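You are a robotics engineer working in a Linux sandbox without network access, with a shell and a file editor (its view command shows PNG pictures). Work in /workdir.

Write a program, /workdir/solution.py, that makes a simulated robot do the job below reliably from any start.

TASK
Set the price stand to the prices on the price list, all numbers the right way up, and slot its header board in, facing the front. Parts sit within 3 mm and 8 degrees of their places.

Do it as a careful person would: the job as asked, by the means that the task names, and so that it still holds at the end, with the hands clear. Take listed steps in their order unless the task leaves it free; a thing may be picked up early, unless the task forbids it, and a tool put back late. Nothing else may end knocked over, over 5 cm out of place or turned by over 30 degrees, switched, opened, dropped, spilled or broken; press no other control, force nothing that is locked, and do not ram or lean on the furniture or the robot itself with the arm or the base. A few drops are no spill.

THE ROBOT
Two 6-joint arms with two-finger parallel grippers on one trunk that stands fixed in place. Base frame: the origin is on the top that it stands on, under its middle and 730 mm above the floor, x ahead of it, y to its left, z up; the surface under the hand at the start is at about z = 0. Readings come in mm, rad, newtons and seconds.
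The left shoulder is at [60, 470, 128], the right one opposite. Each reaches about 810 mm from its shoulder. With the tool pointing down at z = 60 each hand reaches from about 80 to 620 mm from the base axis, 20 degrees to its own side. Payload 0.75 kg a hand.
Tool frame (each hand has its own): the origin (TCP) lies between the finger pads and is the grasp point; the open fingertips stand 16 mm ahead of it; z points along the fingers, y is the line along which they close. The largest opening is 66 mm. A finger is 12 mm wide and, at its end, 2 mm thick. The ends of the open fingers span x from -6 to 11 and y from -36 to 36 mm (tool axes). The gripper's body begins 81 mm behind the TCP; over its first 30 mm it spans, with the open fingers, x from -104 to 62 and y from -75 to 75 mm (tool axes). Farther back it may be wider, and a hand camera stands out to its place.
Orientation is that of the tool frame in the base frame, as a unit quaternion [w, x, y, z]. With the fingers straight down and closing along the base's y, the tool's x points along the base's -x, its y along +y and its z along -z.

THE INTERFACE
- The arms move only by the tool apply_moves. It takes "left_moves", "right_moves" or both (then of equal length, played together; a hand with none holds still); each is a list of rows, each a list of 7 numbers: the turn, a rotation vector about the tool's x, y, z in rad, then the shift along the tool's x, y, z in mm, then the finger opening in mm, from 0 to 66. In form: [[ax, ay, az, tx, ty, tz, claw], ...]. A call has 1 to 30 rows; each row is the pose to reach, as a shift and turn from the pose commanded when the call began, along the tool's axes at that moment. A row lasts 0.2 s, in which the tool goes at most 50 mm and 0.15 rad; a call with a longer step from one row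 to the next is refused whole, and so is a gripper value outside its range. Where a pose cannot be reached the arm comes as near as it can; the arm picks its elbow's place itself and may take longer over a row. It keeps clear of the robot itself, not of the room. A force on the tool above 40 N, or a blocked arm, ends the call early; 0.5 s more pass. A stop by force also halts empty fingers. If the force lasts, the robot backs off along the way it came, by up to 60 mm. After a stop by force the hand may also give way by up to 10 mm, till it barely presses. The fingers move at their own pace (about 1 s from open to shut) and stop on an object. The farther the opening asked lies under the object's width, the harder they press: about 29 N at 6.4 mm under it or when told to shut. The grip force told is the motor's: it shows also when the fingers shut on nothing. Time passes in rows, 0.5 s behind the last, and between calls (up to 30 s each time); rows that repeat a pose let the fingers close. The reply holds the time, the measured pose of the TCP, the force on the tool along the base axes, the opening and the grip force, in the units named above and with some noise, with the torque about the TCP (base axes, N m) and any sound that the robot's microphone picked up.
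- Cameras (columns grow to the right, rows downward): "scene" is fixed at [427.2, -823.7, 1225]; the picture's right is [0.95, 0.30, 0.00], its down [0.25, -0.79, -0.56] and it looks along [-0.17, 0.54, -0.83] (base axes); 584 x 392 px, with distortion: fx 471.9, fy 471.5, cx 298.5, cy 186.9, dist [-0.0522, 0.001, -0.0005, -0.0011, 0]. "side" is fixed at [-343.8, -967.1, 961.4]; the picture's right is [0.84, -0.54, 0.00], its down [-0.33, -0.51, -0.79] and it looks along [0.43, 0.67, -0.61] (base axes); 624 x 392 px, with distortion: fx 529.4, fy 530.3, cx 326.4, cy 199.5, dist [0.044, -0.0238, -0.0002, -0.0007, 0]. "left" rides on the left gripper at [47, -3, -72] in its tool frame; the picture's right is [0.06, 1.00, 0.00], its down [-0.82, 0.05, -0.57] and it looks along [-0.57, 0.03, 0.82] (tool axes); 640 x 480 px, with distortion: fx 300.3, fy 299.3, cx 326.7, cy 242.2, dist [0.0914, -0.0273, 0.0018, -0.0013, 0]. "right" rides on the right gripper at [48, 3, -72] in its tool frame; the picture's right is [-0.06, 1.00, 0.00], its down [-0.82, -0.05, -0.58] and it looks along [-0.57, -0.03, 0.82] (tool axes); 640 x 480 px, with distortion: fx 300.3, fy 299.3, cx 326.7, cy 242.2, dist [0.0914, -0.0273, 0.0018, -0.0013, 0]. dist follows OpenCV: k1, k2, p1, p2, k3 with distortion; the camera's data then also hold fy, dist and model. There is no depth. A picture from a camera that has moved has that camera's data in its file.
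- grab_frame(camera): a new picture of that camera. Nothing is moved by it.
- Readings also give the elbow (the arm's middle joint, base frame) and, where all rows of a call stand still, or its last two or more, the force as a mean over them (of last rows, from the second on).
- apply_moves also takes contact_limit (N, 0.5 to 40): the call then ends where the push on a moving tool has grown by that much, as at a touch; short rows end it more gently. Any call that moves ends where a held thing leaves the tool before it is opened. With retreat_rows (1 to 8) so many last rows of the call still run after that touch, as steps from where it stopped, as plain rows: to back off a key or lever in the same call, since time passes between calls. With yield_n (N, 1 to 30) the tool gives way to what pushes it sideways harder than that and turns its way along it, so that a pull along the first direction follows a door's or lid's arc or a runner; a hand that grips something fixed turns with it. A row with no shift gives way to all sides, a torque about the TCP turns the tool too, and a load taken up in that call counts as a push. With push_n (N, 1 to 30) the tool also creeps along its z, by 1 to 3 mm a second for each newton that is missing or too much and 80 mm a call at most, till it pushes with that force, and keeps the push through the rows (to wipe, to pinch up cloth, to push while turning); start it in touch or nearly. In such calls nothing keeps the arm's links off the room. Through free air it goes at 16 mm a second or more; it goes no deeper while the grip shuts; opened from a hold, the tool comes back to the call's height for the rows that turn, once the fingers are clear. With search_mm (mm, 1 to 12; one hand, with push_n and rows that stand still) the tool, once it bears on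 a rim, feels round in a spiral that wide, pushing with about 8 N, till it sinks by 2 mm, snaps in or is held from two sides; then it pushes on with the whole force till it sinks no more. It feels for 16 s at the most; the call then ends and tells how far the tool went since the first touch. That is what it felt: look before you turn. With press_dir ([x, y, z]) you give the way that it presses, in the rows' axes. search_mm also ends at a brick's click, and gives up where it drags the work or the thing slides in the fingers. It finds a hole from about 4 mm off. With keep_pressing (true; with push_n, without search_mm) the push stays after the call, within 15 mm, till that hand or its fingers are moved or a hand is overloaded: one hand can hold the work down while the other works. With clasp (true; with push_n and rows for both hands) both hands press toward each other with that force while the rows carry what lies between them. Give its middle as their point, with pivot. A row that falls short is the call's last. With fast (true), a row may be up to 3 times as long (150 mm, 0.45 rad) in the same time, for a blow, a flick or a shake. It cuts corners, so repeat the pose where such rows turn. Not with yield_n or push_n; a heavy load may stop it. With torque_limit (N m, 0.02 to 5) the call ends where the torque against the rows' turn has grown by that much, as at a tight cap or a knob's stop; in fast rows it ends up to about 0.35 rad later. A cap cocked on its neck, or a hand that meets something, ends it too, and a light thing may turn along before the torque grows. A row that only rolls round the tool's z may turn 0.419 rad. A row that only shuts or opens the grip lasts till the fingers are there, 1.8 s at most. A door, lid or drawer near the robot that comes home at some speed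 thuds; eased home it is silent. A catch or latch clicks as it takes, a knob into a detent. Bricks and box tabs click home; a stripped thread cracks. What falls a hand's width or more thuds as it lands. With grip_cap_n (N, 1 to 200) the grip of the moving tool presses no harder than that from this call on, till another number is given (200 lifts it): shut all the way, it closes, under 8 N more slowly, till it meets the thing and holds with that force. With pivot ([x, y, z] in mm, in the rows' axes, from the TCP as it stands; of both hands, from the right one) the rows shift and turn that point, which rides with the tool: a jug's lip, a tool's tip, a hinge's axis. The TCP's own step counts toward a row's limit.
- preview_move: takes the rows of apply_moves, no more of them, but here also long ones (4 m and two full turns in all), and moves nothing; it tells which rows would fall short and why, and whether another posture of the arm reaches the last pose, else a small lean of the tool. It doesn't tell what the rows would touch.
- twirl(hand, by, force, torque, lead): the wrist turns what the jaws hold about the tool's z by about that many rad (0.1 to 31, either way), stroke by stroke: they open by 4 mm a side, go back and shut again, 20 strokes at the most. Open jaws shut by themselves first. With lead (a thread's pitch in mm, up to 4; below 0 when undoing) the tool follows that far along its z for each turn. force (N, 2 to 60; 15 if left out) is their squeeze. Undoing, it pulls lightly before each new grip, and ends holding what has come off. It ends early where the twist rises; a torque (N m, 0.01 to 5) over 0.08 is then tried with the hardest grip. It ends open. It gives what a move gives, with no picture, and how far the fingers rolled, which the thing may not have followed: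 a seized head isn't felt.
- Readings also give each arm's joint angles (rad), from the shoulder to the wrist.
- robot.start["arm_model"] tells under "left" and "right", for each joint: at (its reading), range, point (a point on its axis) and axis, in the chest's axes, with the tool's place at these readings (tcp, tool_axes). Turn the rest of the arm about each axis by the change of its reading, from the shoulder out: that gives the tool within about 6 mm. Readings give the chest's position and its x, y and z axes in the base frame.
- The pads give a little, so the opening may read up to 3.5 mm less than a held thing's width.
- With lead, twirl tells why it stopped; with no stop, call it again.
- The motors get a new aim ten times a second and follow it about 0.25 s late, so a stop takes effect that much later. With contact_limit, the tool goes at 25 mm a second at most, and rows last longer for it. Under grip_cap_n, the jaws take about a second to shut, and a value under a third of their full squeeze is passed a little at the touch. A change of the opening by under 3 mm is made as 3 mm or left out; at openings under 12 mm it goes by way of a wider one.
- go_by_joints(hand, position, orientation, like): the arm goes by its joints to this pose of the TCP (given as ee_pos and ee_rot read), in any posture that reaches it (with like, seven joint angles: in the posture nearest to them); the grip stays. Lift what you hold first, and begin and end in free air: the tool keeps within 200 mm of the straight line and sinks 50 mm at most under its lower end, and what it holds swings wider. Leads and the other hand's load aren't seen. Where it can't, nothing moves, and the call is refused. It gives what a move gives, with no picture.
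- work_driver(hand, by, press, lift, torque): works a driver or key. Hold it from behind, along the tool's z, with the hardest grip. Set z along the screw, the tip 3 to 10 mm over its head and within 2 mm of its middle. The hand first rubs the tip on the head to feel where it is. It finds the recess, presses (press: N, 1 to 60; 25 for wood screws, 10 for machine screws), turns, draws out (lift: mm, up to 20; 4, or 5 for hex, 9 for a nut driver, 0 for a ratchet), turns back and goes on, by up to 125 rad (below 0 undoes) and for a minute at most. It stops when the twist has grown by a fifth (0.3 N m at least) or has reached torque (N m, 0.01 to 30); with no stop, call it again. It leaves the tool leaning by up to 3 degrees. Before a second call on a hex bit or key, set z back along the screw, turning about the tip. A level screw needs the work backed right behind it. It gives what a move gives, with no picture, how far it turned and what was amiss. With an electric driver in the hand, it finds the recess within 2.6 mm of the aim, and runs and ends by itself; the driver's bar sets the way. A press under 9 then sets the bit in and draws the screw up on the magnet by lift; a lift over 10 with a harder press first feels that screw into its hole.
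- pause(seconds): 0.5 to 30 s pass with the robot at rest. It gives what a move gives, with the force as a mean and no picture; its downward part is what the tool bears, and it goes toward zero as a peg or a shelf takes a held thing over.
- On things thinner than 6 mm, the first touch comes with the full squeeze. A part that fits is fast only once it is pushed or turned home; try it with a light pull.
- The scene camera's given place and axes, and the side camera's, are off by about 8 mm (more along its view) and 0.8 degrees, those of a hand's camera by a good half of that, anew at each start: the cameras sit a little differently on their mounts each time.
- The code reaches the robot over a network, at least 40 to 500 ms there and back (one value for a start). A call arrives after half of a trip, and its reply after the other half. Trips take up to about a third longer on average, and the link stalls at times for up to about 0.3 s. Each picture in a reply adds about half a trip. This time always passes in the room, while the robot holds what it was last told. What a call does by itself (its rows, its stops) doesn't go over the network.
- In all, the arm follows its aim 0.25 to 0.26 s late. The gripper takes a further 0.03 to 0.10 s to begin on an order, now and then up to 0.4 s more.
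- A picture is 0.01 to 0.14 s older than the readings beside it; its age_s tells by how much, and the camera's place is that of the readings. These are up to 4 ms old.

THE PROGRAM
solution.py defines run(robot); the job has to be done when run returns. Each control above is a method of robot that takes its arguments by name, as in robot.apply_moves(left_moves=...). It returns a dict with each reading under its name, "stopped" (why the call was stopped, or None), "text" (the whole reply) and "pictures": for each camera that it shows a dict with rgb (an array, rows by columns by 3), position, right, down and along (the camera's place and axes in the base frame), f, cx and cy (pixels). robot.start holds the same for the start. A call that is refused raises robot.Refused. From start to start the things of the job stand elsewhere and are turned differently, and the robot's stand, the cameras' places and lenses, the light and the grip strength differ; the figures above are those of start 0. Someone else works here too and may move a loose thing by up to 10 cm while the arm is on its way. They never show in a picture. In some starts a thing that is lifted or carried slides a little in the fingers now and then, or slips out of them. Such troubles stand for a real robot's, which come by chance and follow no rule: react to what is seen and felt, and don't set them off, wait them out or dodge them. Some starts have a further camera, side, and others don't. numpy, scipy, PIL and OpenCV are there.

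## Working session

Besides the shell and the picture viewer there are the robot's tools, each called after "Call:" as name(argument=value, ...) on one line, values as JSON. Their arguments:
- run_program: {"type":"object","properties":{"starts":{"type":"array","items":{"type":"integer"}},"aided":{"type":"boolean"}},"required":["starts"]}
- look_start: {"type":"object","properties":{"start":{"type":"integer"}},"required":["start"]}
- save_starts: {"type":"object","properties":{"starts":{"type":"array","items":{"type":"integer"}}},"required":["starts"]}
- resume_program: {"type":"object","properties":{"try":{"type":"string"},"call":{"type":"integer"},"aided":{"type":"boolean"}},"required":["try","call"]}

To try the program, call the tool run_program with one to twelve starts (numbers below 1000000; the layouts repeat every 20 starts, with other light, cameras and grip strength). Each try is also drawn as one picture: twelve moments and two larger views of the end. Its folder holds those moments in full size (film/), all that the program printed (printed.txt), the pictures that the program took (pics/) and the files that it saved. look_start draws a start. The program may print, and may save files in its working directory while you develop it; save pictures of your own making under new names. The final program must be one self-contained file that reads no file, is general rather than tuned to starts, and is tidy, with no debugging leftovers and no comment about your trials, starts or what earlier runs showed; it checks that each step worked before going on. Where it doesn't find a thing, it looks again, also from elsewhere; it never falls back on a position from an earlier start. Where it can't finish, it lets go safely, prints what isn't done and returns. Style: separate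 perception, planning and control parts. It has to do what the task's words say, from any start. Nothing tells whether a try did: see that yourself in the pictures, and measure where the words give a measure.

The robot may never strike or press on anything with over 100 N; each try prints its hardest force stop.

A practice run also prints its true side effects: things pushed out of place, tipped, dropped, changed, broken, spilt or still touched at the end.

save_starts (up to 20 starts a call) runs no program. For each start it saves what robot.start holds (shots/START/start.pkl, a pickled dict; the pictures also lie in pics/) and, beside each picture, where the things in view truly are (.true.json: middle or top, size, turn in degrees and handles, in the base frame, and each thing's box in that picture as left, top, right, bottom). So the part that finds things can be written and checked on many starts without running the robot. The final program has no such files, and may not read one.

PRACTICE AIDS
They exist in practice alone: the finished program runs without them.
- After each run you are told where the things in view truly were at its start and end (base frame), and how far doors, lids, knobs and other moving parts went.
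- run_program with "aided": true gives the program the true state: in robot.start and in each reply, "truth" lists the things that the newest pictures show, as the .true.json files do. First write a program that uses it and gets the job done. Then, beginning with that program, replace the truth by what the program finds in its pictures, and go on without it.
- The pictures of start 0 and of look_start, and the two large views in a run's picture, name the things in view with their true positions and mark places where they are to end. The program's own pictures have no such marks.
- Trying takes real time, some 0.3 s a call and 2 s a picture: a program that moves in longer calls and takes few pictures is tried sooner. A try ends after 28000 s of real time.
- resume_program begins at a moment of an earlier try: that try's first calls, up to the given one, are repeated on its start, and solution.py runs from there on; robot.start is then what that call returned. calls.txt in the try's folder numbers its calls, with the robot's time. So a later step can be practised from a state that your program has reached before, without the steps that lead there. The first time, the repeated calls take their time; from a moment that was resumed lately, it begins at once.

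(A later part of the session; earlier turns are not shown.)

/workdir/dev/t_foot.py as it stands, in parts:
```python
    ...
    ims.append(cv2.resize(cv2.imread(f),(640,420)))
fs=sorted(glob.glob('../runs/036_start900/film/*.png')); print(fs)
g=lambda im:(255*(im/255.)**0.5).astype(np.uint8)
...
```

Call:
run_program(starts=[2301,2302,2303,2304,2305,2306,2307,2308,2309,2310])

```text
start 2301: the program ran to its end; ended at 735 s after 307 calls; force stops 0; side effects: none; picture: runs/043_start2301/film.png
truly, at the start (base frame, mm): price stand middle [355.0, 11.0, 28.0], turned 175.0 degrees; number two block middle [185.0, -182.0, 16.0], turned -98.0 degrees; number seven block middle [274.0, -226.0, 16.0], turned 22.0 degrees; number zero block middle [241.0, -291.0, 16.0], turned -69.0 degrees; number three block middle [158.0, 222.0, 16.0], turned -68.0 degrees; number two block middle [153.0, 86.0, 16.0], turned -161.0 degrees; number zero block middle [199.0, -105.0, 16.0], turned 11.0 degrees; number eight block middle [363.0, 169.0, 16.0], turned -91.0 degrees; number six block middle [202.0, 156.0, 16.0], turned -23.0 degrees; number zero block middle [324.0, 285.0, 16.0], turned -31.0 degrees; number one block middle [225.0, -159.0, 16.0], turned -3.0 degrees; number zero block middle [439.0, 235.0, 16.0], turned -166.0 degrees; number eight block middle [293.0, -159.0, 16.0], turned -124.0 degrees; number zero block middle [330.0, -261.0, 16.0], turned -57.0 degrees; header board middle [433.0, -233.0, 39.0], turned -79.0 degrees; number four block middle [285.0, 225.0, 16.0], turned -2.0 degrees
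truly, at the end (base frame, mm): price stand middle [355.0, 11.0, 28.0], turned 175.0 degrees; number two block middle [319.0, 51.0, 34.0], turned 175.0 degrees; number seven block middle [323.0, 99.0, 25.0], turned 176.0 degrees; number zero block middle [284.0, 6.0, 43.0], turned 176.0 degrees; number three block middle [350.0, 48.0, 34.0], turned 176.0 degrees; number two block middle [353.0, 96.0, 25.0], turned 175.0 degrees; number zero block middle [292.0, 101.0, 25.0], turned 175.0 degrees; number eight block middle [311.0, -45.0, 52.0], turned 176.0 degrees; number six block middle [315.0, 3.0, 43.0], turned 176.0 degrees; number zero block middle [342.0, -47.0, 52.0], turned 175.0 degrees; number one block middle [373.0, -49.0, 52.0], turned 176.0 degrees; number zero block middle [280.0, -42.0, 52.0], turned 175.0 degrees; number eight block middle [346.0, 0.0, 43.0], turned 176.0 degrees; number zero block middle [288.0, 54.0, 34.0], turned 175.0 degrees; header board middle [347.0, -85.0, 75.0], turned 175.0 degrees; white bonbon middle [300.0, -411.0, 14.0], turned -81.0 degrees

start 2302: the program ran to its end; ended at 576 s after 274 calls; force stops 0; side effects: none; picture: runs/043_start2302/film.png
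truly, at the start (base frame, mm): price stand middle [275.0, -7.0, 28.0], turned -80.0 degrees; number two block middle [126.0, -278.0, 16.0], turned -97.0 degrees; number seven block middle [357.0, -275.0, 16.0], turned -11.0 degrees; number zero block middle [401.0, -326.0, 16.0], turned -96.0 degrees; number three block middle [403.0, 242.0, 16.0], turned -46.0 degrees; number two block middle [269.0, 158.0, 16.0], turned -175.0 degrees; number zero block middle [230.0, -175.0, 16.0], turned -9.0 degrees; number eight block middle [337.0, 174.0, 16.0], turned -86.0 degrees; number six block middle [178.0, 163.0, 16.0], turned 26.0 degrees; number zero block middle [175.0, 271.0, 16.0], turned -9.0 degrees; number one block middle [146.0, -208.0, 16.0], turned -38.0 degrees; number zero block middle [400.0, 150.0, 16.0], turned 172.0 degrees; number eight block middle [298.0, -209.0, 16.0], turned -123.0 degrees; number zero block middle [242.0, -248.0, 16.0], turned -99.0 degrees; header board middle [528.0, -222.0, 39.0], turned -58.0 degrees; price list middle [560.0, 94.0, 133.0], turned -95.0 degrees
truly, at the end (base frame, mm): price stand middle [275.0, -7.0, 28.0], turned -80.0 degrees; number two block middle [193.0, -31.0, 25.0], turned -79.0 degrees; number seven block middle [199.0, -61.0, 25.0], turned -79.0 degrees; number zero block middle [346.0, -65.0, 52.0], turned -79.0 degrees; number three block middle [240.0, -22.0, 34.0], turned -79.0 degrees; number two block middle [246.0, -53.0, 34.0], turned -80.0 degrees; number zero block middle [251.0, -83.0, 34.0], turned -79.0 degrees; number eight block middle [340.0, -35.0, 52.0], turned -80.0 degrees; number six block middle [293.0, -44.0, 43.0], turned -79.0 degrees; number zero block middle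 [335.0, -5.0, 52.0], turned -79.0 degrees; number one block middle [329.0, 26.0, 52.0], turned -80.0 degrees; number zero block middle [299.0, -74.0, 43.0], turned -80.0 degrees; number eight block middle [288.0, -13.0, 43.0], turned -79.0 degrees; number zero block middle [205.0, -91.0, 25.0], turned -79.0 degrees; header board middle [370.0, 10.0, 75.0], turned -80.0 degrees; white bonbon middle [300.0, -411.0, 14.0], turned -81.0 degrees

start 2303: the program ran to its end; ended at 652 s after 304 calls; force stops 0; side effects: none; picture: runs/043_start2303/film.png
truly, at the start (base frame, mm): price stand middle [336.0, 52.0, 28.0], turned -79.0 degrees; number two block middle [176.0, -160.0, 16.0], turned -122.0 degrees; number seven block middle [402.0, -104.0, 16.0], turned -2.0 degrees; number zero block middle [231.0, -217.0, 16.0], turned -88.0 degrees; number three block middle [169.0, 281.0, 16.0], turned -46.0 degrees; number two block middle [169.0, 196.0, 16.0], turned -171.0 degrees; number zero block middle [167.0, -67.0, 16.0], turned 18.0 degrees; number eight block middle [319.0, 227.0, 16.0], turned -81.0 degrees; number six block middle [262.0, 214.0, 16.0], turned 47.0 degrees; number zero block middle [206.0, 375.0, 16.0], turned 0.0 degrees; number one block middle [327.0, -235.0, 16.0], turned -8.0 degrees; number zero block middle [443.0, 227.0, 16.0], turned 174.0 degrees; number eight block middle [292.0, -132.0, 16.0], turned -128.0 degrees; number zero block middle [444.0, -115.0, 16.0], turned -113.0 degrees; header board middle [427.0, -226.0, 39.0], turned -98.0 degrees; number nine block middle [345.0, -115.0, 16.0], turned -89.0 degrees
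truly, at the end (base frame, mm): price stand middle [336.0, 52.0, 28.0], turned -79.0 degrees; number two block middle [254.0, 28.0, 25.0], turned -79.0 degrees; number seven block middle [260.0, -2.0, 25.0], turned -79.0 degrees; number zero block middle [266.0, -32.0, 25.0], turned -79.0 degrees; number three block middle [302.0, 38.0, 34.0], turned -79.0 degrees; number two block middle [307.0, 7.0, 34.0], turned -79.0 degrees; number zero block middle [396.0, 56.0, 52.0], turned -79.0 degrees; number eight block middle [401.0, 25.0, 52.0], turned -79.0 degrees; number six block middle [354.0, 16.0, 43.0], turned -79.0 degrees; number zero block middle [408.0, -5.0, 52.0], turned -79.0 degrees; number one block middle [390.0, 86.0, 52.0], turned -79.0 degrees; number zero block middle [360.0, -15.0, 43.0], turned -79.0 degrees; number eight block middle [349.0, 46.0, 43.0], turned -80.0 degrees; number zero block middle [313.0, -23.0, 34.0], turned -79.0 degrees; header board middle [431.0, 71.0, 75.0], turned -79.0 degrees; white bonbon middle [300.0, -417.0, 14.0], turned -89.0 degrees

start 2304: the program ran to its end; ended at 836 s after 357 calls; force stops 0; side effects: none; picture: runs/043_start2304/film.png
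truly, at the start (base frame, mm): price stand middle [349.0, 39.0, 28.0], turned 8.0 degrees; number two block middle [176.0, -118.0, 16.0], turned -51.0 degrees; number seven block middle [197.0, -70.0, 16.0], turned 10.0 degrees; number zero block middle [272.0, -181.0, 16.0], turned -94.0 degrees; number three block middle [340.0, 355.0, 16.0], turned -66.0 degrees; number two block middle [295.0, 235.0, 16.0], turned -175.0 degrees; number zero block middle [153.0, -45.0, 16.0], turned 19.0 degrees; number eight block middle [395.0, 197.0, 16.0], turned -105.0 degrees; number six block middle [199.0, 131.0, 16.0], turned 14.0 degrees; number zero block middle [117.0, 329.0, 16.0], turned 26.0 degrees; number one block middle [135.0, -174.0, 16.0], turned 12.0 degrees; number zero block middle [406.0, 292.0, 16.0], turned -150.0 degrees; number eight block middle [266.0, -131.0, 16.0], turned -84.0 degrees; number zero block middle [341.0, -214.0, 16.0], turned -103.0 degrees; header board middle [424.0, -207.0, 39.0], turned -81.0 degrees; number nine block middle [345.0, -115.0, 16.0], turned -89.0 degrees
truly, at the end (base frame, mm): price stand middle [349.0, 39.0, 28.0], turned 8.0 degrees; number two block middle [368.0, -45.0, 25.0], turned 7.0 degrees; number seven block middle [399.0, -40.0, 25.0], turned 8.0 degrees; number zero block middle [430.0, -36.0, 25.0], turned 7.0 degrees; number three block middle [362.0, 3.0, 34.0], turned 8.0 degrees; number two block middle [393.0, 7.0, 34.0], turned 8.0 degrees; number zero block middle [349.0, 98.0, 52.0], turned 8.0 degrees; number eight block middle [380.0, 102.0, 52.0], turned 7.0 degrees; number six block middle [386.0, 55.0, 43.0], turned 8.0 degrees; number zero block middle [411.0, 106.0, 52.0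], turned 8.0 degrees; number one block middle [318.0, 94.0, 52.0], turned 8.0 degrees; number zero block middle [423.0, 11.0, 34.0], turned 7.0 degrees; number eight block middle [355.0, 50.0, 43.0], turned 8.0 degrees; number zero block middle [417.0, 59.0, 43.0], turned 8.0 degrees; header board middle [337.0, 134.0, 75.0], turned 8.0 degrees; white bonbon middle [300.0, -417.0, 14.0], turned -89.0 degrees

start 2305: the program ran to its end; ended at 650 s after 297 calls; force stops 0; side effects: none; picture: runs/043_start2305/film.png
truly, at the start (base frame, mm): price stand middle [291.0, 90.0, 28.0], turned -83.0 degrees; number two block middle [103.0, -149.0, 16.0], turned -78.0 degrees; number seven block middle [179.0, -95.0, 16.0], turned -21.0 degrees; number zero block middle [370.0, -211.0, 16.0], turned -65.0 degrees; number three block middle [174.0, 319.0, 16.0], turned -51.0 degrees; number two block middle [396.0, 310.0, 16.0], turned -172.0 degrees; number zero block middle [229.0, -63.0, 16.0], turned 5.0 degrees; number eight block middle [376.0, 259.0, 16.0], turned -50.0 degrees; number six block middle [129.0, 128.0, 16.0], turned -19.0 degrees; number zero block middle [127.0, 255.0, 16.0], turned 27.0 degrees; number one block middle [246.0, -163.0, 16.0], turned 15.0 degrees; number zero block middle [327.0, 307.0, 16.0], turned -174.0 degrees; number eight block middle [299.0, -68.0, 16.0], turned -93.0 degrees; number zero block middle [424.0, -100.0, 16.0], turned -106.0 degrees; header board middle [515.0, -131.0, 39.0], turned -115.0 degrees; number nine block middle [345.0, -65.0, 16.0], turned -89.0 degrees
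truly, at the end (base frame, mm): price stand middle [291.0, 90.0, 28.0], turned -83.0 degrees; number two block middle [208.0, 71.0, 25.0], turned -83.0 degrees; number seven block middle [212.0, 40.0, 25.0], turned -83.0 degrees; number zero block middle [312.0, 22.0, 43.0], turned -83.0 degrees; number three block middle [256.0, 77.0, 34.0], turned -83.0 degrees; number two block middle [260.0, 46.0, 34.0], turned -83.0 degrees; number zero block middle [216.0, 10.0, 25.0], turned -83.0 degrees; number eight block middle [355.0, 59.0, 52.0], turned -83.0 degrees; number six block middle [307.0, 53.0, 43.0], turned -83.0 degrees; number zero block middle [359.0, 28.0, 52.0], turned -83.0 degrees; number one block middle [347.0, 120.0, 52.0], turned -83.0 degrees; number zero block middle [351.0, 89.0, 52.0], turned -83.0 degrees; number eight block middle [304.0, 83.0, 43.0], turned -82.0 degrees; number zero block middle [264.0, 16.0, 34.0], turned -83.0 degrees; header board middle [387.0, 102.0, 75.0], turned -83.0 degrees; heart bonbon middle [299.0, -423.0, 14.0], turned -87.0 degrees

start 2306: the program ran to its end; ended at 639 s after 277 calls; force stops 0; side effects: none; picture: runs/043_start2306/film.png
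truly, at the start (base frame, mm): price stand middle [343.0, 0.0, 28.0], turned -102.0 degrees; number two block middle [133.0, -284.0, 16.0], turned -105.0 degrees; number seven block middle [299.0, -226.0, 16.0], turned 2.0 degrees; number zero block middle [189.0, -271.0, 16.0], turned -105.0 degrees; number three block middle [389.0, 310.0, 16.0], turned -60.0 degrees; number two block middle [286.0, 180.0, 16.0], turned 139.0 degrees; number zero block middle [113.0, -96.0, 16.0], turned 0.0 degrees; number eight block middle [453.0, 176.0, 16.0], turned -88.0 degrees; number six block middle [180.0, 152.0, 16.0], turned -18.0 degrees; number zero block middle [101.0, 269.0, 16.0], turned 19.0 degrees; number one block middle [163.0, -120.0, 16.0], turned -18.0 degrees; number zero block middle [398.0, 235.0, 16.0], turned -168.0 degrees; number eight block middle [173.0, -59.0, 16.0], turned -60.0 degrees; number zero block middle [354.0, -227.0, 16.0], turned -110.0 degrees; header board middle [436.0, -272.0, 39.0], turned -89.0 degrees; number four block middle [285.0, 225.0, 16.0], turned -2.0 degrees
truly, at the end (base frame, mm): price stand middle [343.0, 0.0, 28.0], turned -102.0 degrees; number two block middle [258.0, 9.0, 25.0], turned -102.0 degrees; number seven block middle [252.0, -22.0, 25.0], turned -101.0 degrees; number zero block middle [293.0, -62.0, 34.0], turned -102.0 degrees; number three block middle [305.0, 0.0, 34.0], turned -102.0 degrees; number two block middle [299.0, -31.0, 34.0], turned -101.0 degrees; number zero block middle [387.0, -81.0, 52.0], turned -102.0 degrees; number eight block middle [393.0, -51.0, 52.0], turned -102.0 degrees; number six block middle [346.0, -40.0, 43.0], turned -102.0 degrees; number zero block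 middle [340.0, -71.0, 43.0], turned -102.0 degrees; number one block middle [406.0, 11.0, 52.0], turned -102.0 degrees; number zero block middle [399.0, -20.0, 52.0], turned -102.0 degrees; number eight block middle [353.0, -10.0, 43.0], turned -102.0 degrees; number zero block middle [246.0, -52.0, 25.0], turned -101.0 degrees; header board middle [437.0, -20.0, 75.0], turned -102.0 degrees; white bonbon middle [300.0, -411.0, 14.0], turned -81.0 degrees

start 2307: the program ran to its end; ended at 706 s after 311 calls; force stops 0; side effects: none; picture: runs/043_start2307/film.png
truly, at the start (base frame, mm): price stand middle [345.0, 5.0, 28.0], turned 171.0 degrees; number two block middle [177.0, -250.0, 16.0], turned -118.0 degrees; number seven block middle [285.0, -216.0, 16.0], turned 22.0 degrees; number zero block middle [300.0, -325.0, 16.0], turned -61.0 degrees; number three block middle [360.0, 276.0, 16.0], turned -87.0 degrees; number two block middle [156.0, 34.0, 16.0], turned 160.0 degrees; number zero block middle [172.0, -73.0, 16.0], turned 23.0 degrees; number eight block middle [351.0, 164.0, 16.0], turned -95.0 degrees; number six block middle [113.0, 81.0, 16.0], turned 40.0 degrees; number zero block middle [179.0, 296.0, 16.0], turned 42.0 degrees; number one block middle [240.0, -230.0, 16.0], turned 14.0 degrees; number zero block middle [347.0, 213.0, 16.0], turned 138.0 degrees; number eight block middle [193.0, -153.0, 16.0], turned -78.0 degrees; number zero block middle [330.0, -227.0, 16.0], turned -96.0 degrees; header board middle [422.0, -240.0, 39.0], turned -100.0 degrees; number nine block middle [345.0, -165.0, 16.0], turned -89.0 degrees
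truly, at the end (base frame, mm): price stand middle [345.0, 5.0, 28.0], turned 171.0 degrees; number two block middle [312.0, 48.0, 34.0], turned 171.0 degrees; number seven block middle [319.0, 95.0, 25.0], turned 172.0 degrees; number zero block middle [282.0, 53.0, 34.0], turned 171.0 degrees; number three block middle [343.0, 43.0, 34.0], turned 171.0 degrees; number two block middle [350.0, 90.0, 25.0], turned 171.0 degrees; number zero block middle [274.0, 5.0, 43.0], turned 171.0 degrees; number eight block middle [298.0, -47.0, 52.0], turned 171.0 degrees; number six block middle [305.0, 0.0, 43.0], turned 171.0 degrees; number zero block middle [267.0, -43.0, 52.0], turned 171.0 degrees; number one block middle [359.0, -56.0, 52.0], turned 171.0 degrees; number zero block middle [328.0, -52.0, 52.0], turned 171.0 degrees; number eight block middle [335.0, -4.0, 43.0], turned 171.0 degrees; number zero block middle [289.0, 100.0, 25.0], turned 171.0 degrees; header board middle [330.0, -89.0, 75.0], turned 171.0 degrees; white bonbon middle [300.0, -411.0, 14.0], turned -81.0 degrees

start 2308: the program ran to its end; ended at 680 s after 290 calls; force stops 0; side effects: none; picture: runs/043_start2308/film.png
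truly, at the start (base frame, mm): price stand middle [332.0, -87.0, 28.0], turned -93.0 degrees; number two block middle [281.0, -429.0, 16.0], turned -122.0 degrees; number seven block middle [154.0, -237.0, 16.0], turned -21.0 degrees; number zero block middle [411.0, -257.0, 16.0], turned -89.0 degrees; number three block middle [354.0, 194.0, 16.0], turned -113.0 degrees; number two block middle [276.0, 71.0, 16.0], turned 144.0 degrees; number zero block middle [135.0, -126.0, 16.0], turned -8.0 degrees; number eight block middle [395.0, 73.0, 16.0], turned -104.0 degrees; number six block middle [352.0, 66.0, 16.0], turned 17.0 degrees; number zero block middle [287.0, 179.0, 16.0], turned -24.0 degrees; number one block middle [274.0, -374.0, 16.0], turned -18.0 degrees; number zero block middle [418.0, 140.0, 16.0], turned -176.0 degrees; number eight block middle [280.0, -250.0, 16.0], turned -104.0 degrees; number zero block middle [270.0, -308.0, 16.0], turned -112.0 degrees; header board middle [427.0, -365.0, 39.0], turned -86.0 degrees; number four block middle [285.0, 125.0, 16.0], turned -2.0 degrees
truly, at the end (base frame, mm): price stand middle [332.0, -87.0, 28.0], turned -93.0 degrees; number two block middle [293.0, -124.0, 34.0], turned -93.0 degrees; number seven block middle [245.0, -122.0, 25.0], turned -94.0 degrees; number zero block middle [291.0, -155.0, 34.0], turned -93.0 degrees; number three block middle [294.0, -93.0, 34.0], turned -93.0 degrees; number two block middle [246.0, -91.0, 25.0], turned -93.0 degrees; number zero block middle [390.0, -99.0, 52.0], turned -94.0 degrees; number eight block middle [342.0, -96.0, 43.0], turned -93.0 degrees; number six block middle [340.0, -127.0, 43.0], turned -93.0 degrees; number zero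 block middle [243.0, -152.0, 25.0], turned -94.0 degrees; number one block middle [392.0, -68.0, 52.0], turned -93.0 degrees; number zero block middle [339.0, -158.0, 43.0], turned -94.0 degrees; number eight block middle [389.0, -130.0, 52.0], turned -94.0 degrees; number zero block middle [387.0, -160.0, 52.0], turned -93.0 degrees; header board middle [427.0, -93.0, 75.0], turned -93.0 degrees; white bonbon middle [300.0, -511.0, 14.0], turned -81.0 degrees

start 2309: the program ran to its end; ended at 716 s after 284 calls; force stops 0; side effects: none; picture: runs/043_start2309/film.png
truly, at the start (base frame, mm): price stand middle [324.0, -1.0, 28.0], turned -72.0 degrees; number two block middle [140.0, -242.0, 16.0], turned -104.0 degrees; number seven block middle [269.0, -217.0, 16.0], turned 6.0 degrees; number zero block middle [339.0, -290.0, 16.0], turned -89.0 degrees; number three block middle [393.0, 201.0, 16.0], turned -68.0 degrees; number two block middle [298.0, 174.0, 16.0], turned 176.0 degrees; number zero block middle [88.0, -47.0, 16.0], turned 1.0 degrees; number eight block middle [349.0, 183.0, 16.0], turned -91.0 degrees; number six block middle [128.0, 97.0, 16.0], turned 20.0 degrees; number zero block middle [285.0, 323.0, 16.0], turned -28.0 degrees; number one block middle [128.0, -127.0, 16.0], turned -5.0 degrees; number zero block middle [324.0, 273.0, 16.0], turned 150.0 degrees; number eight block middle [250.0, -172.0, 16.0], turned -88.0 degrees; number zero block middle [345.0, -205.0, 16.0], turned -100.0 degrees; header board middle [413.0, -272.0, 39.0], turned -83.0 degrees; number nine block middle [345.0, -165.0, 16.0], turned -89.0 degrees
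truly, at the end (base frame, mm): price stand middle [324.0, -1.0, 28.0], turned -72.0 degrees; number two block middle [245.0, -35.0, 25.0], turned -72.0 degrees; number seven block middle [254.0, -65.0, 25.0], turned -72.0 degrees; number zero block middle [402.0, -50.0, 52.0], turned -72.0 degrees; number three block middle [291.0, -20.0, 34.0], turned -72.0 degrees; number two block middle [300.0, -50.0, 34.0], turned -72.0 degrees; number zero block middle [382.0, 9.0, 52.0], turned -73.0 degrees; number eight block middle [392.0, -21.0, 52.0], turned -72.0 degrees; number six block middle [346.0, -35.0, 43.0], turned -72.0 degrees; number zero block middle [356.0, -65.0, 43.0], turned -72.0 degrees; number one block middle [372.0, 38.0, 52.0], turned -72.0 degrees; number zero block middle [310.0, -79.0, 34.0], turned -72.0 degrees; number eight block middle [337.0, -5.0, 43.0], turned -72.0 degrees; number zero block middle [264.0, -94.0, 25.0], turned -72.0 degrees; header board middle [415.0, 28.0, 75.0], turned -72.0 degrees; white bonbon middle [300.0, -411.0, 14.0], turned -81.0 degrees

start 2310: the program ran to its end; ended at 779 s after 357 calls; force stops 0; side effects: none; picture: runs/043_start2310/film.png
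truly, at the start (base frame, mm): price stand middle [315.0, -9.0, 28.0], turned -7.0 degrees; number two block middle [279.0, -344.0, 16.0], turned -106.0 degrees; number seven block middle [166.0, -197.0, 16.0], turned 2.0 degrees; number zero block middle [161.0, -255.0, 16.0], turned -91.0 degrees; number three block middle [401.0, 290.0, 16.0], turned -90.0 degrees; number two block middle [153.0, 108.0, 16.0], turned 145.0 degrees; number zero block middle [147.0, -90.0, 16.0], turned -29.0 degrees; number eight block middle [376.0, 180.0, 16.0], turned -71.0 degrees; number six block middle [175.0, 172.0, 16.0], turned 28.0 degrees; number zero block middle [107.0, 229.0, 16.0], turned -6.0 degrees; number one block middle [220.0, -178.0, 16.0], turned 23.0 degrees; number zero block middle [285.0, 153.0, 16.0], turned -179.0 degrees; number eight block middle [290.0, -187.0, 16.0], turned -128.0 degrees; number zero block middle [447.0, -167.0, 16.0], turned -126.0 degrees; header board middle [436.0, -282.0, 39.0], turned -86.0 degrees; number nine block middle [345.0, -165.0, 16.0], turned -89.0 degrees
truly, at the end (base frame, mm): price stand middle [315.0, -9.0, 28.0], turned -7.0 degrees; number two block middle [313.0, -95.0, 25.0], turned -7.0 degrees; number seven block middle [343.0, -98.0, 25.0], turned -7.0 degrees; number zero block middle [331.0, 48.0, 52.0], turned -7.0 degrees; number three block middle [318.0, -47.0, 34.0], turned -7.0 degrees; number two block middle [349.0, -51.0, 34.0], turned -8.0 degrees; number zero block middle [392.0, 40.0, 52.0], turned -7.0 degrees; number eight block middle [325.0, 0.0, 43.0], turned -7.0 degrees; number six block middle [356.0, -3.0, 43.0], turned -7.0 degrees; number zero block middle [374.0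, -102.0, 25.0], turned -7.0 degrees; number one block middle [300.0, 52.0, 52.0], turned -7.0 degrees; number zero block middle [380.0, -55.0, 34.0], turned -8.0 degrees; number eight block middle [362.0, 44.0, 52.0], turned -7.0 degrees; number zero block middle [386.0, -7.0, 43.0], turned -7.0 degrees; header board middle [327.0, 86.0, 75.0], turned -7.0 degrees; white bonbon middle [300.0, -411.0, 14.0], turned -81.0 degrees
```

Call:
run_program(starts=[2311,2312,2313,2314,2315,2316,2317,2318,2319,2320])

```text
start 2311: the program ran to its end; ended at 647 s after 303 calls; force stops 0; side effects: none; picture: runs/044_start2311/film.png
truly, at the start (base frame, mm): price stand middle [343.0, 14.0, 28.0], turned 177.0 degrees; number two block middle [114.0, -214.0, 16.0], turned -84.0 degrees; number seven block middle [179.0, -185.0, 16.0], turned 47.0 degrees; number zero block middle [176.0, -259.0, 16.0], turned -96.0 degrees; number three block middle [418.0, 298.0, 16.0], turned -83.0 degrees; number two block middle [269.0, 173.0, 16.0], turned 159.0 degrees; number zero block middle [162.0, -70.0, 16.0], turned -28.0 degrees; number eight block middle [422.0, 191.0, 16.0], turned -70.0 degrees; number six block middle [144.0, 132.0, 16.0], turned 41.0 degrees; number zero block middle [136.0, 265.0, 16.0], turned 35.0 degrees; number one block middle [98.0, -129.0, 16.0], turned -29.0 degrees; number zero block middle [314.0, 166.0, 16.0], turned 161.0 degrees; number eight block middle [233.0, -192.0, 16.0], turned -100.0 degrees; number zero block middle [262.0, -146.0, 16.0], turned -119.0 degrees; header board middle [418.0, -251.0, 39.0], turned -82.0 degrees; number four block middle [285.0, 225.0, 16.0], turned -2.0 degrees
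truly, at the end (base frame, mm): price stand middle [343.0, 14.0, 28.0], turned 177.0 degrees; number two block middle [306.0, 53.0, 34.0], turned 177.0 degrees; number seven block middle [309.0, 101.0, 25.0], turned 177.0 degrees; number zero block middle [273.0, 7.0, 43.0], turned 177.0 degrees; number three block middle [337.0, 51.0, 34.0], turned 177.0 degrees; number two block middle [340.0, 99.0, 25.0], turned 177.0 degrees; number zero block middle [275.0, 55.0, 34.0], turned 177.0 degrees; number eight block middle [301.0, -43.0, 52.0], turned 177.0 degrees; number six block middle [304.0, 5.0, 43.0], turned 177.0 degrees; number zero block middle [270.0, -41.0, 52.0], turned 177.0 degrees; number one block middle [363.0, -46.0, 52.0], turned 177.0 degrees; number zero block middle [332.0, -44.0, 52.0], turned 177.0 degrees; number eight block middle [335.0, 3.0, 43.0], turned 177.0 degrees; number zero block middle [278.0, 103.0, 25.0], turned 178.0 degrees; header board middle [338.0, -82.0, 75.0], turned 177.0 degrees; white bonbon middle [300.0, -411.0, 14.0], turned -81.0 degrees

start 2312: the program ran to its end; ended at 750 s after 311 calls; force stops 0; side effects: none; picture: runs/044_start2312/film.png
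truly, at the start (base frame, mm): price stand middle [363.0, 64.0, 28.0], turned -95.0 degrees; number two block middle [144.0, -181.0, 16.0], turned -64.0 degrees; number seven block middle [165.0, -91.0, 16.0], turned 36.0 degrees; number zero block middle [258.0, -226.0, 16.0], turned -75.0 degrees; number three block middle [279.0, 356.0, 16.0], turned -64.0 degrees; number two block middle [400.0, 224.0, 16.0], turned 150.0 degrees; number zero block middle [212.0, -45.0, 16.0], turned 17.0 degrees; number eight block middle [348.0, 232.0, 16.0], turned -76.0 degrees; number six block middle [125.0, 123.0, 16.0], turned 46.0 degrees; number zero block middle [97.0, 241.0, 16.0], turned -33.0 degrees; number one block middle [243.0, -160.0, 16.0], turned -24.0 degrees; number zero block middle [290.0, 231.0, 16.0], turned -165.0 degrees; number eight block middle [290.0, -135.0, 16.0], turned -127.0 degrees; number zero block middle [302.0, -83.0, 16.0], turned -90.0 degrees; header board middle [434.0, -215.0, 39.0], turned -122.0 degrees; number nine block middle [345.0, -115.0, 16.0], turned -89.0 degrees
truly, at the end (base frame, mm): price stand middle [363.0, 64.0, 28.0], turned -95.0 degrees; number two block middle [323.0, 29.0, 34.0], turned -95.0 degrees; number seven block middle [275.0, 33.0, 25.0], turned -95.0 degrees; number zero block middle [320.0, -2.0, 34.0], turned -95.0 degrees; number three block middle [326.0, 59.0, 34.0], turned -95.0 degrees; number two block middle [278.0, 64.0, 25.0], turned -95.0 degrees; number zero block middle [368.0, -7.0, 43.0], turned -95.0 degrees; number eight block middle [419.0, 20.0, 52.0], turned -95.0 degrees; number six block middle [371.0, 25.0, 43.0], turned -96.0 degrees; number zero block middle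 [416.0, -11.0, 52.0], turned -95.0 degrees; number one block middle [424.0, 82.0, 52.0], turned -94.0 degrees; number zero block middle [422.0, 51.0, 52.0], turned -95.0 degrees; number eight block middle [374.0, 56.0, 43.0], turned -95.0 degrees; number zero block middle [273.0, 2.0, 25.0], turned -95.0 degrees; header board middle [459.0, 56.0, 75.0], turned -95.0 degrees; white bonbon middle [300.0, -417.0, 14.0], turned -89.0 degrees

start 2313: the program ran to its end; ended at 740 s after 292 calls; force stops 0; side effects: none; picture: runs/044_start2313/film.png
truly, at the start (base frame, mm): price stand middle [344.0, 3.0, 28.0], turned -77.0 degrees; number two block middle [111.0, -152.0, 16.0], turned -90.0 degrees; number seven block middle [292.0, -241.0, 16.0], turned -12.0 degrees; number zero block middle [173.0, -241.0, 16.0], turned -71.0 degrees; number three block middle [369.0, 295.0, 16.0], turned -97.0 degrees; number two block middle [270.0, 175.0, 16.0], turned 152.0 degrees; number zero block middle [153.0, -113.0, 16.0], turned -10.0 degrees; number eight block middle [348.0, 171.0, 16.0], turned -51.0 degrees; number six block middle [205.0, 171.0, 16.0], turned 36.0 degrees; number zero block middle [296.0, 305.0, 16.0], turned -27.0 degrees; number one block middle [125.0, -204.0, 16.0], turned -13.0 degrees; number zero block middle [391.0, 219.0, 16.0], turned 174.0 degrees; number eight block middle [210.0, -181.0, 16.0], turned -111.0 degrees; number zero block middle [381.0, -220.0, 16.0], turned -106.0 degrees; header board middle [435.0, -258.0, 39.0], turned -90.0 degrees; number nine block middle [345.0, -165.0, 16.0], turned -89.0 degrees
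truly, at the end (base frame, mm): price stand middle [345.0, 2.0, 28.0], turned -77.0 degrees; number two block middle [317.0, -44.0, 34.0], turned -77.0 degrees; number seven block middle [271.0, -54.0, 25.0], turned -77.0 degrees; number zero block middle [405.0, 8.0, 52.0], turned -77.0 degrees; number three block middle [310.0, -13.0, 34.0], turned -78.0 degrees; number two block middle [264.0, -24.0, 25.0], turned -77.0 degrees; number zero block middle [278.0, -85.0, 25.0], turned -77.0 degrees; number eight block middle [357.0, -3.0, 43.0], turned -78.0 degrees; number six block middle [364.0, -33.0, 43.0], turned -78.0 degrees; number zero block middle [418.0, -53.0, 52.0], turned -77.0 degrees; number one block middle [398.0, 38.0, 52.0], turned -77.0 degrees; number zero block middle [324.0, -74.0, 34.0], turned -78.0 degrees; number eight block middle [411.0, -23.0, 52.0], turned -78.0 degrees; number zero block middle [371.0, -64.0, 43.0], turned -77.0 degrees; header board middle [439.0, 23.0, 75.0], turned -77.0 degrees; white bonbon middle [300.0, -411.0, 14.0], turned -81.0 degrees

start 2314: the program ran to its end; ended at 632 s after 294 calls; force stops 0; side effects: none; picture: runs/044_start2314/film.png
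truly, at the start (base frame, mm): price stand middle [356.0, -11.0, 28.0], turned 83.0 degrees; number two block middle [168.0, -307.0, 16.0], turned -55.0 degrees; number seven block middle [265.0, -216.0, 16.0], turned 7.0 degrees; number zero block middle [302.0, -295.0, 16.0], turned -132.0 degrees; number three block middle [177.0, 241.0, 16.0], turned -85.0 degrees; number two block middle [174.0, 120.0, 16.0], turned -172.0 degrees; number zero block middle [161.0, -129.0, 16.0], turned 36.0 degrees; number eight block middle [308.0, 153.0, 16.0], turned -47.0 degrees; number six block middle [181.0, 176.0, 16.0], turned 22.0 degrees; number zero block middle [222.0, 277.0, 16.0], turned 33.0 degrees; number one block middle [235.0, -268.0, 16.0], turned -11.0 degrees; number zero block middle [440.0, 178.0, 16.0], turned -159.0 degrees; number eight block middle [277.0, -163.0, 16.0], turned -82.0 degrees; number zero block middle [345.0, -239.0, 16.0], turned -77.0 degrees; header board middle [418.0, -254.0, 39.0], turned -90.0 degrees; number nine block middle [345.0, -165.0, 16.0], turned -89.0 degrees
truly, at the end (base frame, mm): price stand middle [357.0, -10.0, 28.0], turned 83.0 degrees; number two block middle [442.0, -13.0, 25.0], turned 83.0 degrees; number seven block middle [446.0, 18.0, 25.0], turned 83.0 degrees; number zero block middle [354.0, 61.0, 43.0], turned 83.0 degrees; number three block middle [394.0, -7.0, 34.0], turned 83.0 degrees; number two block middle [398.0, 24.0, 34.0], turned 83.0 degrees; number zero block middle [307.0, 66.0, 52.0], turned 83.0 degrees; number eight block middle [346.0, -1.0, 43.0], turned 83.0 degrees; number six block middle [350.0, 30.0, 43.0], turned 83.0 degrees; number zero block middle [449.0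, 49.0, 25.0], turned 84.0 degrees; number one block middle [296.0, -26.0, 52.0], turned 83.0 degrees; number zero block middle [402.0, 54.0, 34.0], turned 83.0 degrees; number eight block middle [303.0, 36.0, 52.0], turned 83.0 degrees; number zero block middle [299.0, 4.0, 52.0], turned 84.0 degrees; header board middle [261.0, 1.0, 75.0], turned 83.0 degrees; white bonbon middle [300.0, -411.0, 14.0], turned -81.0 degrees

start 2315: the program ran to its end; ended at 580 s after 273 calls; force stops 0; side effects: none; picture: runs/044_start2315/film.png
truly, at the start (base frame, mm): price stand middle [264.0, -7.0, 28.0], turned -78.0 degrees; number two block middle [354.0, -312.0, 16.0], turned -66.0 degrees; number seven block middle [277.0, -230.0, 16.0], turned -14.0 degrees; number zero block middle [190.0, -270.0, 16.0], turned -103.0 degrees; number three block middle [390.0, 175.0, 16.0], turned -61.0 degrees; number two block middle [271.0, 158.0, 16.0], turned 174.0 degrees; number zero block middle [242.0, -178.0, 16.0], turned 0.0 degrees; number eight block middle [435.0, 130.0, 16.0], turned -62.0 degrees; number six block middle [169.0, 178.0, 16.0], turned 14.0 degrees; number zero block middle [285.0, 318.0, 16.0], turned 35.0 degrees; number one block middle [191.0, -190.0, 16.0], turned 2.0 degrees; number zero block middle [323.0, 269.0, 16.0], turned 169.0 degrees; number eight block middle [298.0, -175.0, 16.0], turned -99.0 degrees; number zero block middle [351.0, -224.0, 16.0], turned -110.0 degrees; header board middle [458.0, -271.0, 39.0], turned -107.0 degrees; number nine block middle [345.0, -165.0, 16.0], turned -89.0 degrees
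truly, at the end (base frame, mm): price stand middle [264.0, -7.0, 28.0], turned -78.0 degrees; number two block middle [236.0, -53.0, 34.0], turned -78.0 degrees; number seven block middle [189.0, -63.0, 25.0], turned -78.0 degrees; number zero block middle [323.0, -2.0, 52.0], turned -78.0 degrees; number three block middle [229.0, -22.0, 34.0], turned -78.0 degrees; number two block middle [182.0, -33.0, 25.0], turned -78.0 degrees; number zero block middle [243.0, -83.0, 34.0], turned -78.0 degrees; number eight block middle [330.0, -32.0, 52.0], turned -78.0 degrees; number six block middle [284.0, -42.0, 43.0], turned -78.0 degrees; number zero block middle [290.0, -73.0, 43.0], turned -77.0 degrees; number one block middle [317.0, 29.0, 52.0], turned -78.0 degrees; number zero block middle [337.0, -62.0, 52.0], turned -78.0 degrees; number eight block middle [277.0, -12.0, 43.0], turned -78.0 degrees; number zero block middle [196.0, -93.0, 25.0], turned -78.0 degrees; header board middle [358.0, 14.0, 75.0], turned -78.0 degrees; white bonbon middle [300.0, -411.0, 14.0], turned -81.0 degrees

start 2316: the program ran to its end; ended at 692 s after 276 calls; force stops 0; side effects: none; picture: runs/044_start2316/film.png
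truly, at the start (base frame, mm): price stand middle [299.0, -13.0, 28.0], turned -99.0 degrees; number two block middle [132.0, -253.0, 16.0], turned -102.0 degrees; number seven block middle [281.0, -216.0, 16.0], turned 12.0 degrees; number zero block middle [182.0, -257.0, 16.0], turned -64.0 degrees; number three block middle [394.0, 189.0, 16.0], turned -49.0 degrees; number two block middle [291.0, 153.0, 16.0], turned -172.0 degrees; number zero block middle [138.0, -123.0, 16.0], turned 3.0 degrees; number eight block middle [469.0, 155.0, 16.0], turned -123.0 degrees; number six block middle [169.0, 162.0, 16.0], turned -26.0 degrees; number zero block middle [318.0, 345.0, 16.0], turned 27.0 degrees; number one block middle [249.0, -283.0, 16.0], turned -9.0 degrees; number zero block middle [399.0, 144.0, 16.0], turned -157.0 degrees; number eight block middle [206.0, -171.0, 16.0], turned -125.0 degrees; number zero block middle [464.0, -91.0, 16.0], turned -115.0 degrees; header board middle [418.0, -271.0, 39.0], turned -104.0 degrees; number four block middle [285.0, 225.0, 16.0], turned -2.0 degrees
truly, at the end (base frame, mm): price stand middle [299.0, -13.0, 28.0], turned -99.0 degrees; number two block middle [213.0, -8.0, 25.0], turned -99.0 degrees; number seven block middle [209.0, -39.0, 25.0], turned -99.0 degrees; number zero block middle [204.0, -69.0, 25.0], turned -99.0 degrees; number three block middle [261.0, -16.0, 34.0], turned -99.0 degrees; number two block middle [256.0, -46.0, 34.0], turned -98.0 degrees; number zero block middle [356.0, -30.0, 52.0], turned -99.0 degrees; number eight block middle [309.0, -23.0, 43.0], turned -99.0 degrees; number six block middle [303.0, -53.0, 43.0], turned -99.0 degrees; number zero block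 middle [346.0, -92.0, 52.0], turned -99.0 degrees; number one block middle [360.0, 0.0, 52.0], turned -99.0 degrees; number zero block middle [298.0, -84.0, 43.0], turned -99.0 degrees; number eight block middle [351.0, -61.0, 52.0], turned -99.0 degrees; number zero block middle [251.0, -76.0, 34.0], turned -99.0 degrees; header board middle [394.0, -28.0, 75.0], turned -99.0 degrees; white bonbon middle [300.0, -411.0, 14.0], turned -81.0 degrees

start 2317: the program ran to its end; ended at 700 s after 324 calls; force stops 0; side effects: none; picture: runs/044_start2317/film.png
truly, at the start (base frame, mm): price stand middle [327.0, 6.0, 28.0], turned 169.0 degrees; number two block middle [138.0, -291.0, 16.0], turned -86.0 degrees; number seven block middle [148.0, -197.0, 16.0], turned 20.0 degrees; number zero block middle [276.0, -330.0, 16.0], turned -60.0 degrees; number three block middle [411.0, 216.0, 16.0], turned -50.0 degrees; number two block middle [292.0, 172.0, 16.0], turned 169.0 degrees; number zero block middle [285.0, -232.0, 16.0], turned -18.0 degrees; number eight block middle [365.0, 171.0, 16.0], turned -82.0 degrees; number six block middle [144.0, 110.0, 16.0], turned -14.0 degrees; number zero block middle [270.0, 280.0, 16.0], turned -21.0 degrees; number one block middle [140.0, -120.0, 16.0], turned 11.0 degrees; number zero block middle [361.0, 257.0, 16.0], turned 163.0 degrees; number eight block middle [264.0, -153.0, 16.0], turned -110.0 degrees; number zero block middle [369.0, -261.0, 16.0], turned -99.0 degrees; header board middle [426.0, -260.0, 39.0], turned -89.0 degrees; number four block middle [285.0, 225.0, 16.0], turned -2.0 degrees
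truly, at the end (base frame, mm): price stand middle [327.0, 6.0, 28.0], turned 169.0 degrees; number two block middle [336.0, 91.0, 25.0], turned 169.0 degrees; number seven block middle [306.0, 97.0, 25.0], turned 170.0 degrees; number zero block middle [256.0, 9.0, 43.0], turned 169.0 degrees; number three block middle [326.0, 44.0, 34.0], turned 169.0 degrees; number two block middle [296.0, 50.0, 34.0], turned 169.0 degrees; number zero block middle [266.0, 56.0, 34.0], turned 168.0 degrees; number eight block middle [277.0, -44.0, 52.0], turned 169.0 degrees; number six block middle [286.0, 3.0, 43.0], turned 169.0 degrees; number zero block middle [247.0, -38.0, 52.0], turned 169.0 degrees; number one block middle [337.0, -57.0, 52.0], turned 168.0 degrees; number zero block middle [308.0, -51.0, 52.0], turned 169.0 degrees; number eight block middle [317.0, -3.0, 43.0], turned 169.0 degrees; number zero block middle [275.0, 103.0, 25.0], turned 168.0 degrees; header board middle [307.0, -88.0, 75.0], turned 169.0 degrees; white bonbon middle [300.0, -411.0, 14.0], turned -81.0 degrees

start 2318: the program ran to its end; ended at 653 s after 289 calls; force stops 0; side effects: none; picture: runs/044_start2318/film.png
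truly, at the start (base frame, mm): price stand middle [274.0, 109.0, 28.0], turned -97.0 degrees; number two block middle [287.0, -231.0, 16.0], turned -60.0 degrees; number seven block middle [293.0, -135.0, 16.0], turned -16.0 degrees; number zero block middle [330.0, -185.0, 16.0], turned -110.0 degrees; number three block middle [412.0, 260.0, 16.0], turned -89.0 degrees; number two block middle [283.0, 267.0, 16.0], turned -176.0 degrees; number zero block middle [106.0, 32.0, 16.0], turned -15.0 degrees; number eight block middle [466.0, 259.0, 16.0], turned -59.0 degrees; number six block middle [166.0, 264.0, 16.0], turned 31.0 degrees; number zero block middle [342.0, 276.0, 16.0], turned -14.0 degrees; number one block middle [234.0, -71.0, 16.0], turned -23.0 degrees; number zero block middle [417.0, 330.0, 16.0], turned 147.0 degrees; number eight block middle [291.0, -50.0, 16.0], turned -98.0 degrees; number zero block middle [241.0, -128.0, 16.0], turned -95.0 degrees; header board middle [415.0, -167.0, 39.0], turned -85.0 degrees; number nine block middle [345.0, -65.0, 16.0], turned -89.0 degrees
truly, at the end (base frame, mm): price stand middle [274.0, 109.0, 28.0], turned -97.0 degrees; number two block middle [189.0, 112.0, 25.0], turned -97.0 degrees; number seven block middle [184.0, 80.0, 25.0], turned -97.0 degrees; number zero block middle [276.0, 38.0, 43.0], turned -97.0 degrees; number three block middle [236.0, 106.0, 34.0], turned -96.0 degrees; number two block middle [232.0, 75.0, 34.0], turned -97.0 degrees; number zero block middle [324.0, 32.0, 52.0], turned -97.0 degrees; number eight block middle [328.0, 63.0, 52.0], turned -97.0 degrees; number six block middle [280.0, 69.0, 43.0], turned -97.0 degrees; number zero block middle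 [331.0, 94.0, 52.0], turned -96.0 degrees; number one block middle [335.0, 125.0, 52.0], turned -97.0 degrees; number zero block middle [180.0, 49.0, 25.0], turned -97.0 degrees; number eight block middle [283.0, 100.0, 43.0], turned -97.0 degrees; number zero block middle [229.0, 44.0, 34.0], turned -98.0 degrees; header board middle [369.0, 97.0, 75.0], turned -97.0 degrees; heart bonbon middle [299.0, -423.0, 14.0], turned -87.0 degrees

start 2319: the program ran to its end; ended at 645 s after 292 calls; force stops 0; side effects: none; picture: runs/044_start2319/film.png
truly, at the start (base frame, mm): price stand middle [280.0, -110.0, 28.0], turned -81.0 degrees; number two block middle [335.0, -368.0, 16.0], turned -90.0 degrees; number seven block middle [292.0, -307.0, 16.0], turned 13.0 degrees; number zero block middle [177.0, -277.0, 16.0], turned -66.0 degrees; number three block middle [329.0, 233.0, 16.0], turned -45.0 degrees; number two block middle [387.0, 101.0, 16.0], turned -163.0 degrees; number zero block middle [119.0, -201.0, 16.0], turned 0.0 degrees; number eight block middle [279.0, 47.0, 16.0], turned -114.0 degrees; number six block middle [199.0, 75.0, 16.0], turned 20.0 degrees; number zero block middle [255.0, 239.0, 16.0], turned 3.0 degrees; number one block middle [114.0, -291.0, 16.0], turned -6.0 degrees; number zero block middle [332.0, 62.0, 16.0], turned 141.0 degrees; number eight block middle [239.0, -289.0, 16.0], turned -107.0 degrees; number zero block middle [441.0, -242.0, 16.0], turned -89.0 degrees; header board middle [406.0, -373.0, 39.0], turned -95.0 degrees; number nine block middle [345.0, -265.0, 16.0], turned -89.0 degrees
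truly, at the end (base frame, mm): price stand middle [281.0, -111.0, 28.0], turned -81.0 degrees; number two block middle [198.0, -131.0, 25.0], turned -81.0 degrees; number seven block middle [202.0, -162.0, 25.0], turned -81.0 degrees; number zero block middle [349.0, -171.0, 52.0], turned -82.0 degrees; number three block middle [245.0, -124.0, 34.0], turned -82.0 degrees; number two block middle [250.0, -155.0, 34.0], turned -81.0 degrees; number zero block middle [207.0, -193.0, 25.0], turned -82.0 degrees; number eight block middle [293.0, -117.0, 43.0], turned -82.0 degrees; number six block middle [297.0, -148.0, 43.0], turned -82.0 degrees; number zero block middle [340.0, -110.0, 52.0], turned -81.0 degrees; number one block middle [335.0, -79.0, 52.0], turned -82.0 degrees; number zero block middle [302.0, -178.0, 43.0], turned -82.0 degrees; number eight block middle [345.0, -140.0, 52.0], turned -81.0 degrees; number zero block middle [255.0, -185.0, 34.0], turned -81.0 degrees; header board middle [375.0, -96.0, 75.0], turned -81.0 degrees; white bonbon middle [300.0, -511.0, 14.0], turned -81.0 degrees

start 2320: the program ran to its end; ended at 671 s after 319 calls; force stops 0; side effects: none; picture: runs/044_start2320/film.png
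truly, at the start (base frame, mm): price stand middle [329.0, -97.0, 28.0], turned -78.0 degrees; number two block middle [184.0, -419.0, 16.0], turned -116.0 degrees; number seven block middle [298.0, -343.0, 16.0], turned 0.0 degrees; number zero block middle [335.0, -399.0, 16.0], turned -75.0 degrees; number three block middle [402.0, 139.0, 16.0], turned -47.0 degrees; number two block middle [151.0, -19.0, 16.0], turned 171.0 degrees; number zero block middle [130.0, -197.0, 16.0], turned 35.0 degrees; number eight block middle [393.0, 74.0, 16.0], turned -100.0 degrees; number six block middle [281.0, 71.0, 16.0], turned 38.0 degrees; number zero block middle [109.0, 132.0, 16.0], turned 12.0 degrees; number one block middle [170.0, -329.0, 16.0], turned 18.0 degrees; number zero block middle [455.0, 97.0, 16.0], turned -162.0 degrees; number eight block middle [223.0, -277.0, 16.0], turned -74.0 degrees; number zero block middle [362.0, -323.0, 16.0], turned -123.0 degrees; header board middle [449.0, -383.0, 39.0], turned -95.0 degrees; number nine block middle [345.0, -265.0, 16.0], turned -89.0 degrees
truly, at the end (base frame, mm): price stand middle [329.0, -98.0, 28.0], turned -78.0 degrees; number two block middle [248.0, -123.0, 25.0], turned -78.0 degrees; number seven block middle [254.0, -153.0, 25.0], turned -78.0 degrees; number zero block middle [402.0, -154.0, 52.0], turned -78.0 degrees; number three block middle [295.0, -113.0, 34.0], turned -78.0 degrees; number two block middle [302.0, -143.0, 34.0], turned -78.0 degrees; number zero block middle [389.0, -93.0, 52.0], turned -78.0 degrees; number eight block middle [342.0, -103.0, 43.0], turned -78.0 degrees; number six block middle [348.0, -133.0, 43.0], turned -78.0 degrees; number zero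 block middle [261.0, -184.0, 25.0], turned -78.0 degrees; number one block middle [382.0, -63.0, 52.0], turned -78.0 degrees; number zero block middle [308.0, -174.0, 34.0], turned -78.0 degrees; number eight block middle [396.0, -124.0, 52.0], turned -78.0 degrees; number zero block middle [355.0, -164.0, 43.0], turned -78.0 degrees; header board middle [424.0, -78.0, 75.0], turned -78.0 degrees; white bonbon middle [300.0, -511.0, 14.0], turned -81.0 degrees
```

```bash
cd /workdir && ls runs/043_start2301 runs/043_start2301/film; wc -c runs/043_*/printed.txt; head -5 runs/043_start2301/calls.txt
```

```text
runs/043_start2301:
calls.txt
film
film.png
pics
printed.txt
solution.py

runs/043_start2301/film:
00_0s.png
01_30s.png
02_62s.png
03_110s.png
04_140s.png
05_176s.png
06_224s.png
07_290s.png
08_365s.png
09_480s.png
10_596s.png
11_735s.png
0 runs/043_start2301/printed.txt
0 runs/043_start2302/printed.txt
0 runs/043_start2303/printed.txt
0 runs/043_start2304/printed.txt
0 runs/043_start2305/printed.txt
0 runs/043_start2306/printed.txt
0 runs/043_start2307/printed.txt
0 runs/043_start2308/printed.txt
0 runs/043_start2309/printed.txt
0 runs/043_start2310/printed.txt
0 total
1 0.9 s go_by_joints
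2 2.2 s pause
3 3.2 s go_by_joints
4 4.4 s pause
5 10.1 s apply_moves
```

```bash
cd /workdir && wc -c runs/044_*/printed.txt | tail -1; mkdir -p v; python3 - <<'P'
import glob,cv2,numpy as np
tiles=[]
for d in sorted(glob.glob('runs/04[34]_*')):
    im=cv2.imread(sorted(glob.glob(d+'/film/*.png'))[-1]); h,w=im.shape[:2]
    c=im[int(.08*h):int(.78*h), int(.42*w):int(.92*w)]
    c=cv2.resize(c,(380,355),interpolation=cv2.INTER_CUBIC)
    cv2.putText(c,d[-4:],(4,20),0,.7,(0,255,255),2); tiles.append(c)
cv2.imwrite('v/final_ends.png',np.vstack([np.hstack(tiles[i:i+5]) for i in range(0,20,5)]))
P
md5sum solution.py runs/043_start2301/solution.py runs/044_start2320/solution.py; for d in runs/04[34]_*; do echo $(basename $d) $(ls $d/pics | grep -c png) pics $(grep -c pause $d/calls.txt) pauses; done
```

```text
0 total
9696ffffbf3d13c153d1d186dfef7efd  solution.py
9696ffffbf3d13c153d1d186dfef7efd  runs/043_start2301/solution.py
9696ffffbf3d13c153d1d186dfef7efd  runs/044_start2320/solution.py
043_start2301 72 pics 2 pauses
043_start2302 65 pics 2 pauses
043_start2303 73 pics 2 pauses
043_start2304 78 pics 2 pauses
043_start2305 68 pics 2 pauses
043_start2306 65 pics 2 pauses
043_start2307 71 pics 2 pauses
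043_start2308 68 pics 2 pauses
043_start2309 67 pics 2 pauses
043_start2310 86 pics 2 pauses
044_start2311 70 pics 2 pauses
044_start2312 70 pics 2 pauses
044_start2313 67 pics 2 pauses
044_start2314 67 pics 2 pauses
044_start2315 66 pics 2 pauses
044_start2316 66 pics 2 pauses
044_start2317 71 pics 2 pauses
044_start2318 68 pics 4 pauses
044_start2319 68 pics 2 pauses
044_start2320 72 pics 2 pauses
```

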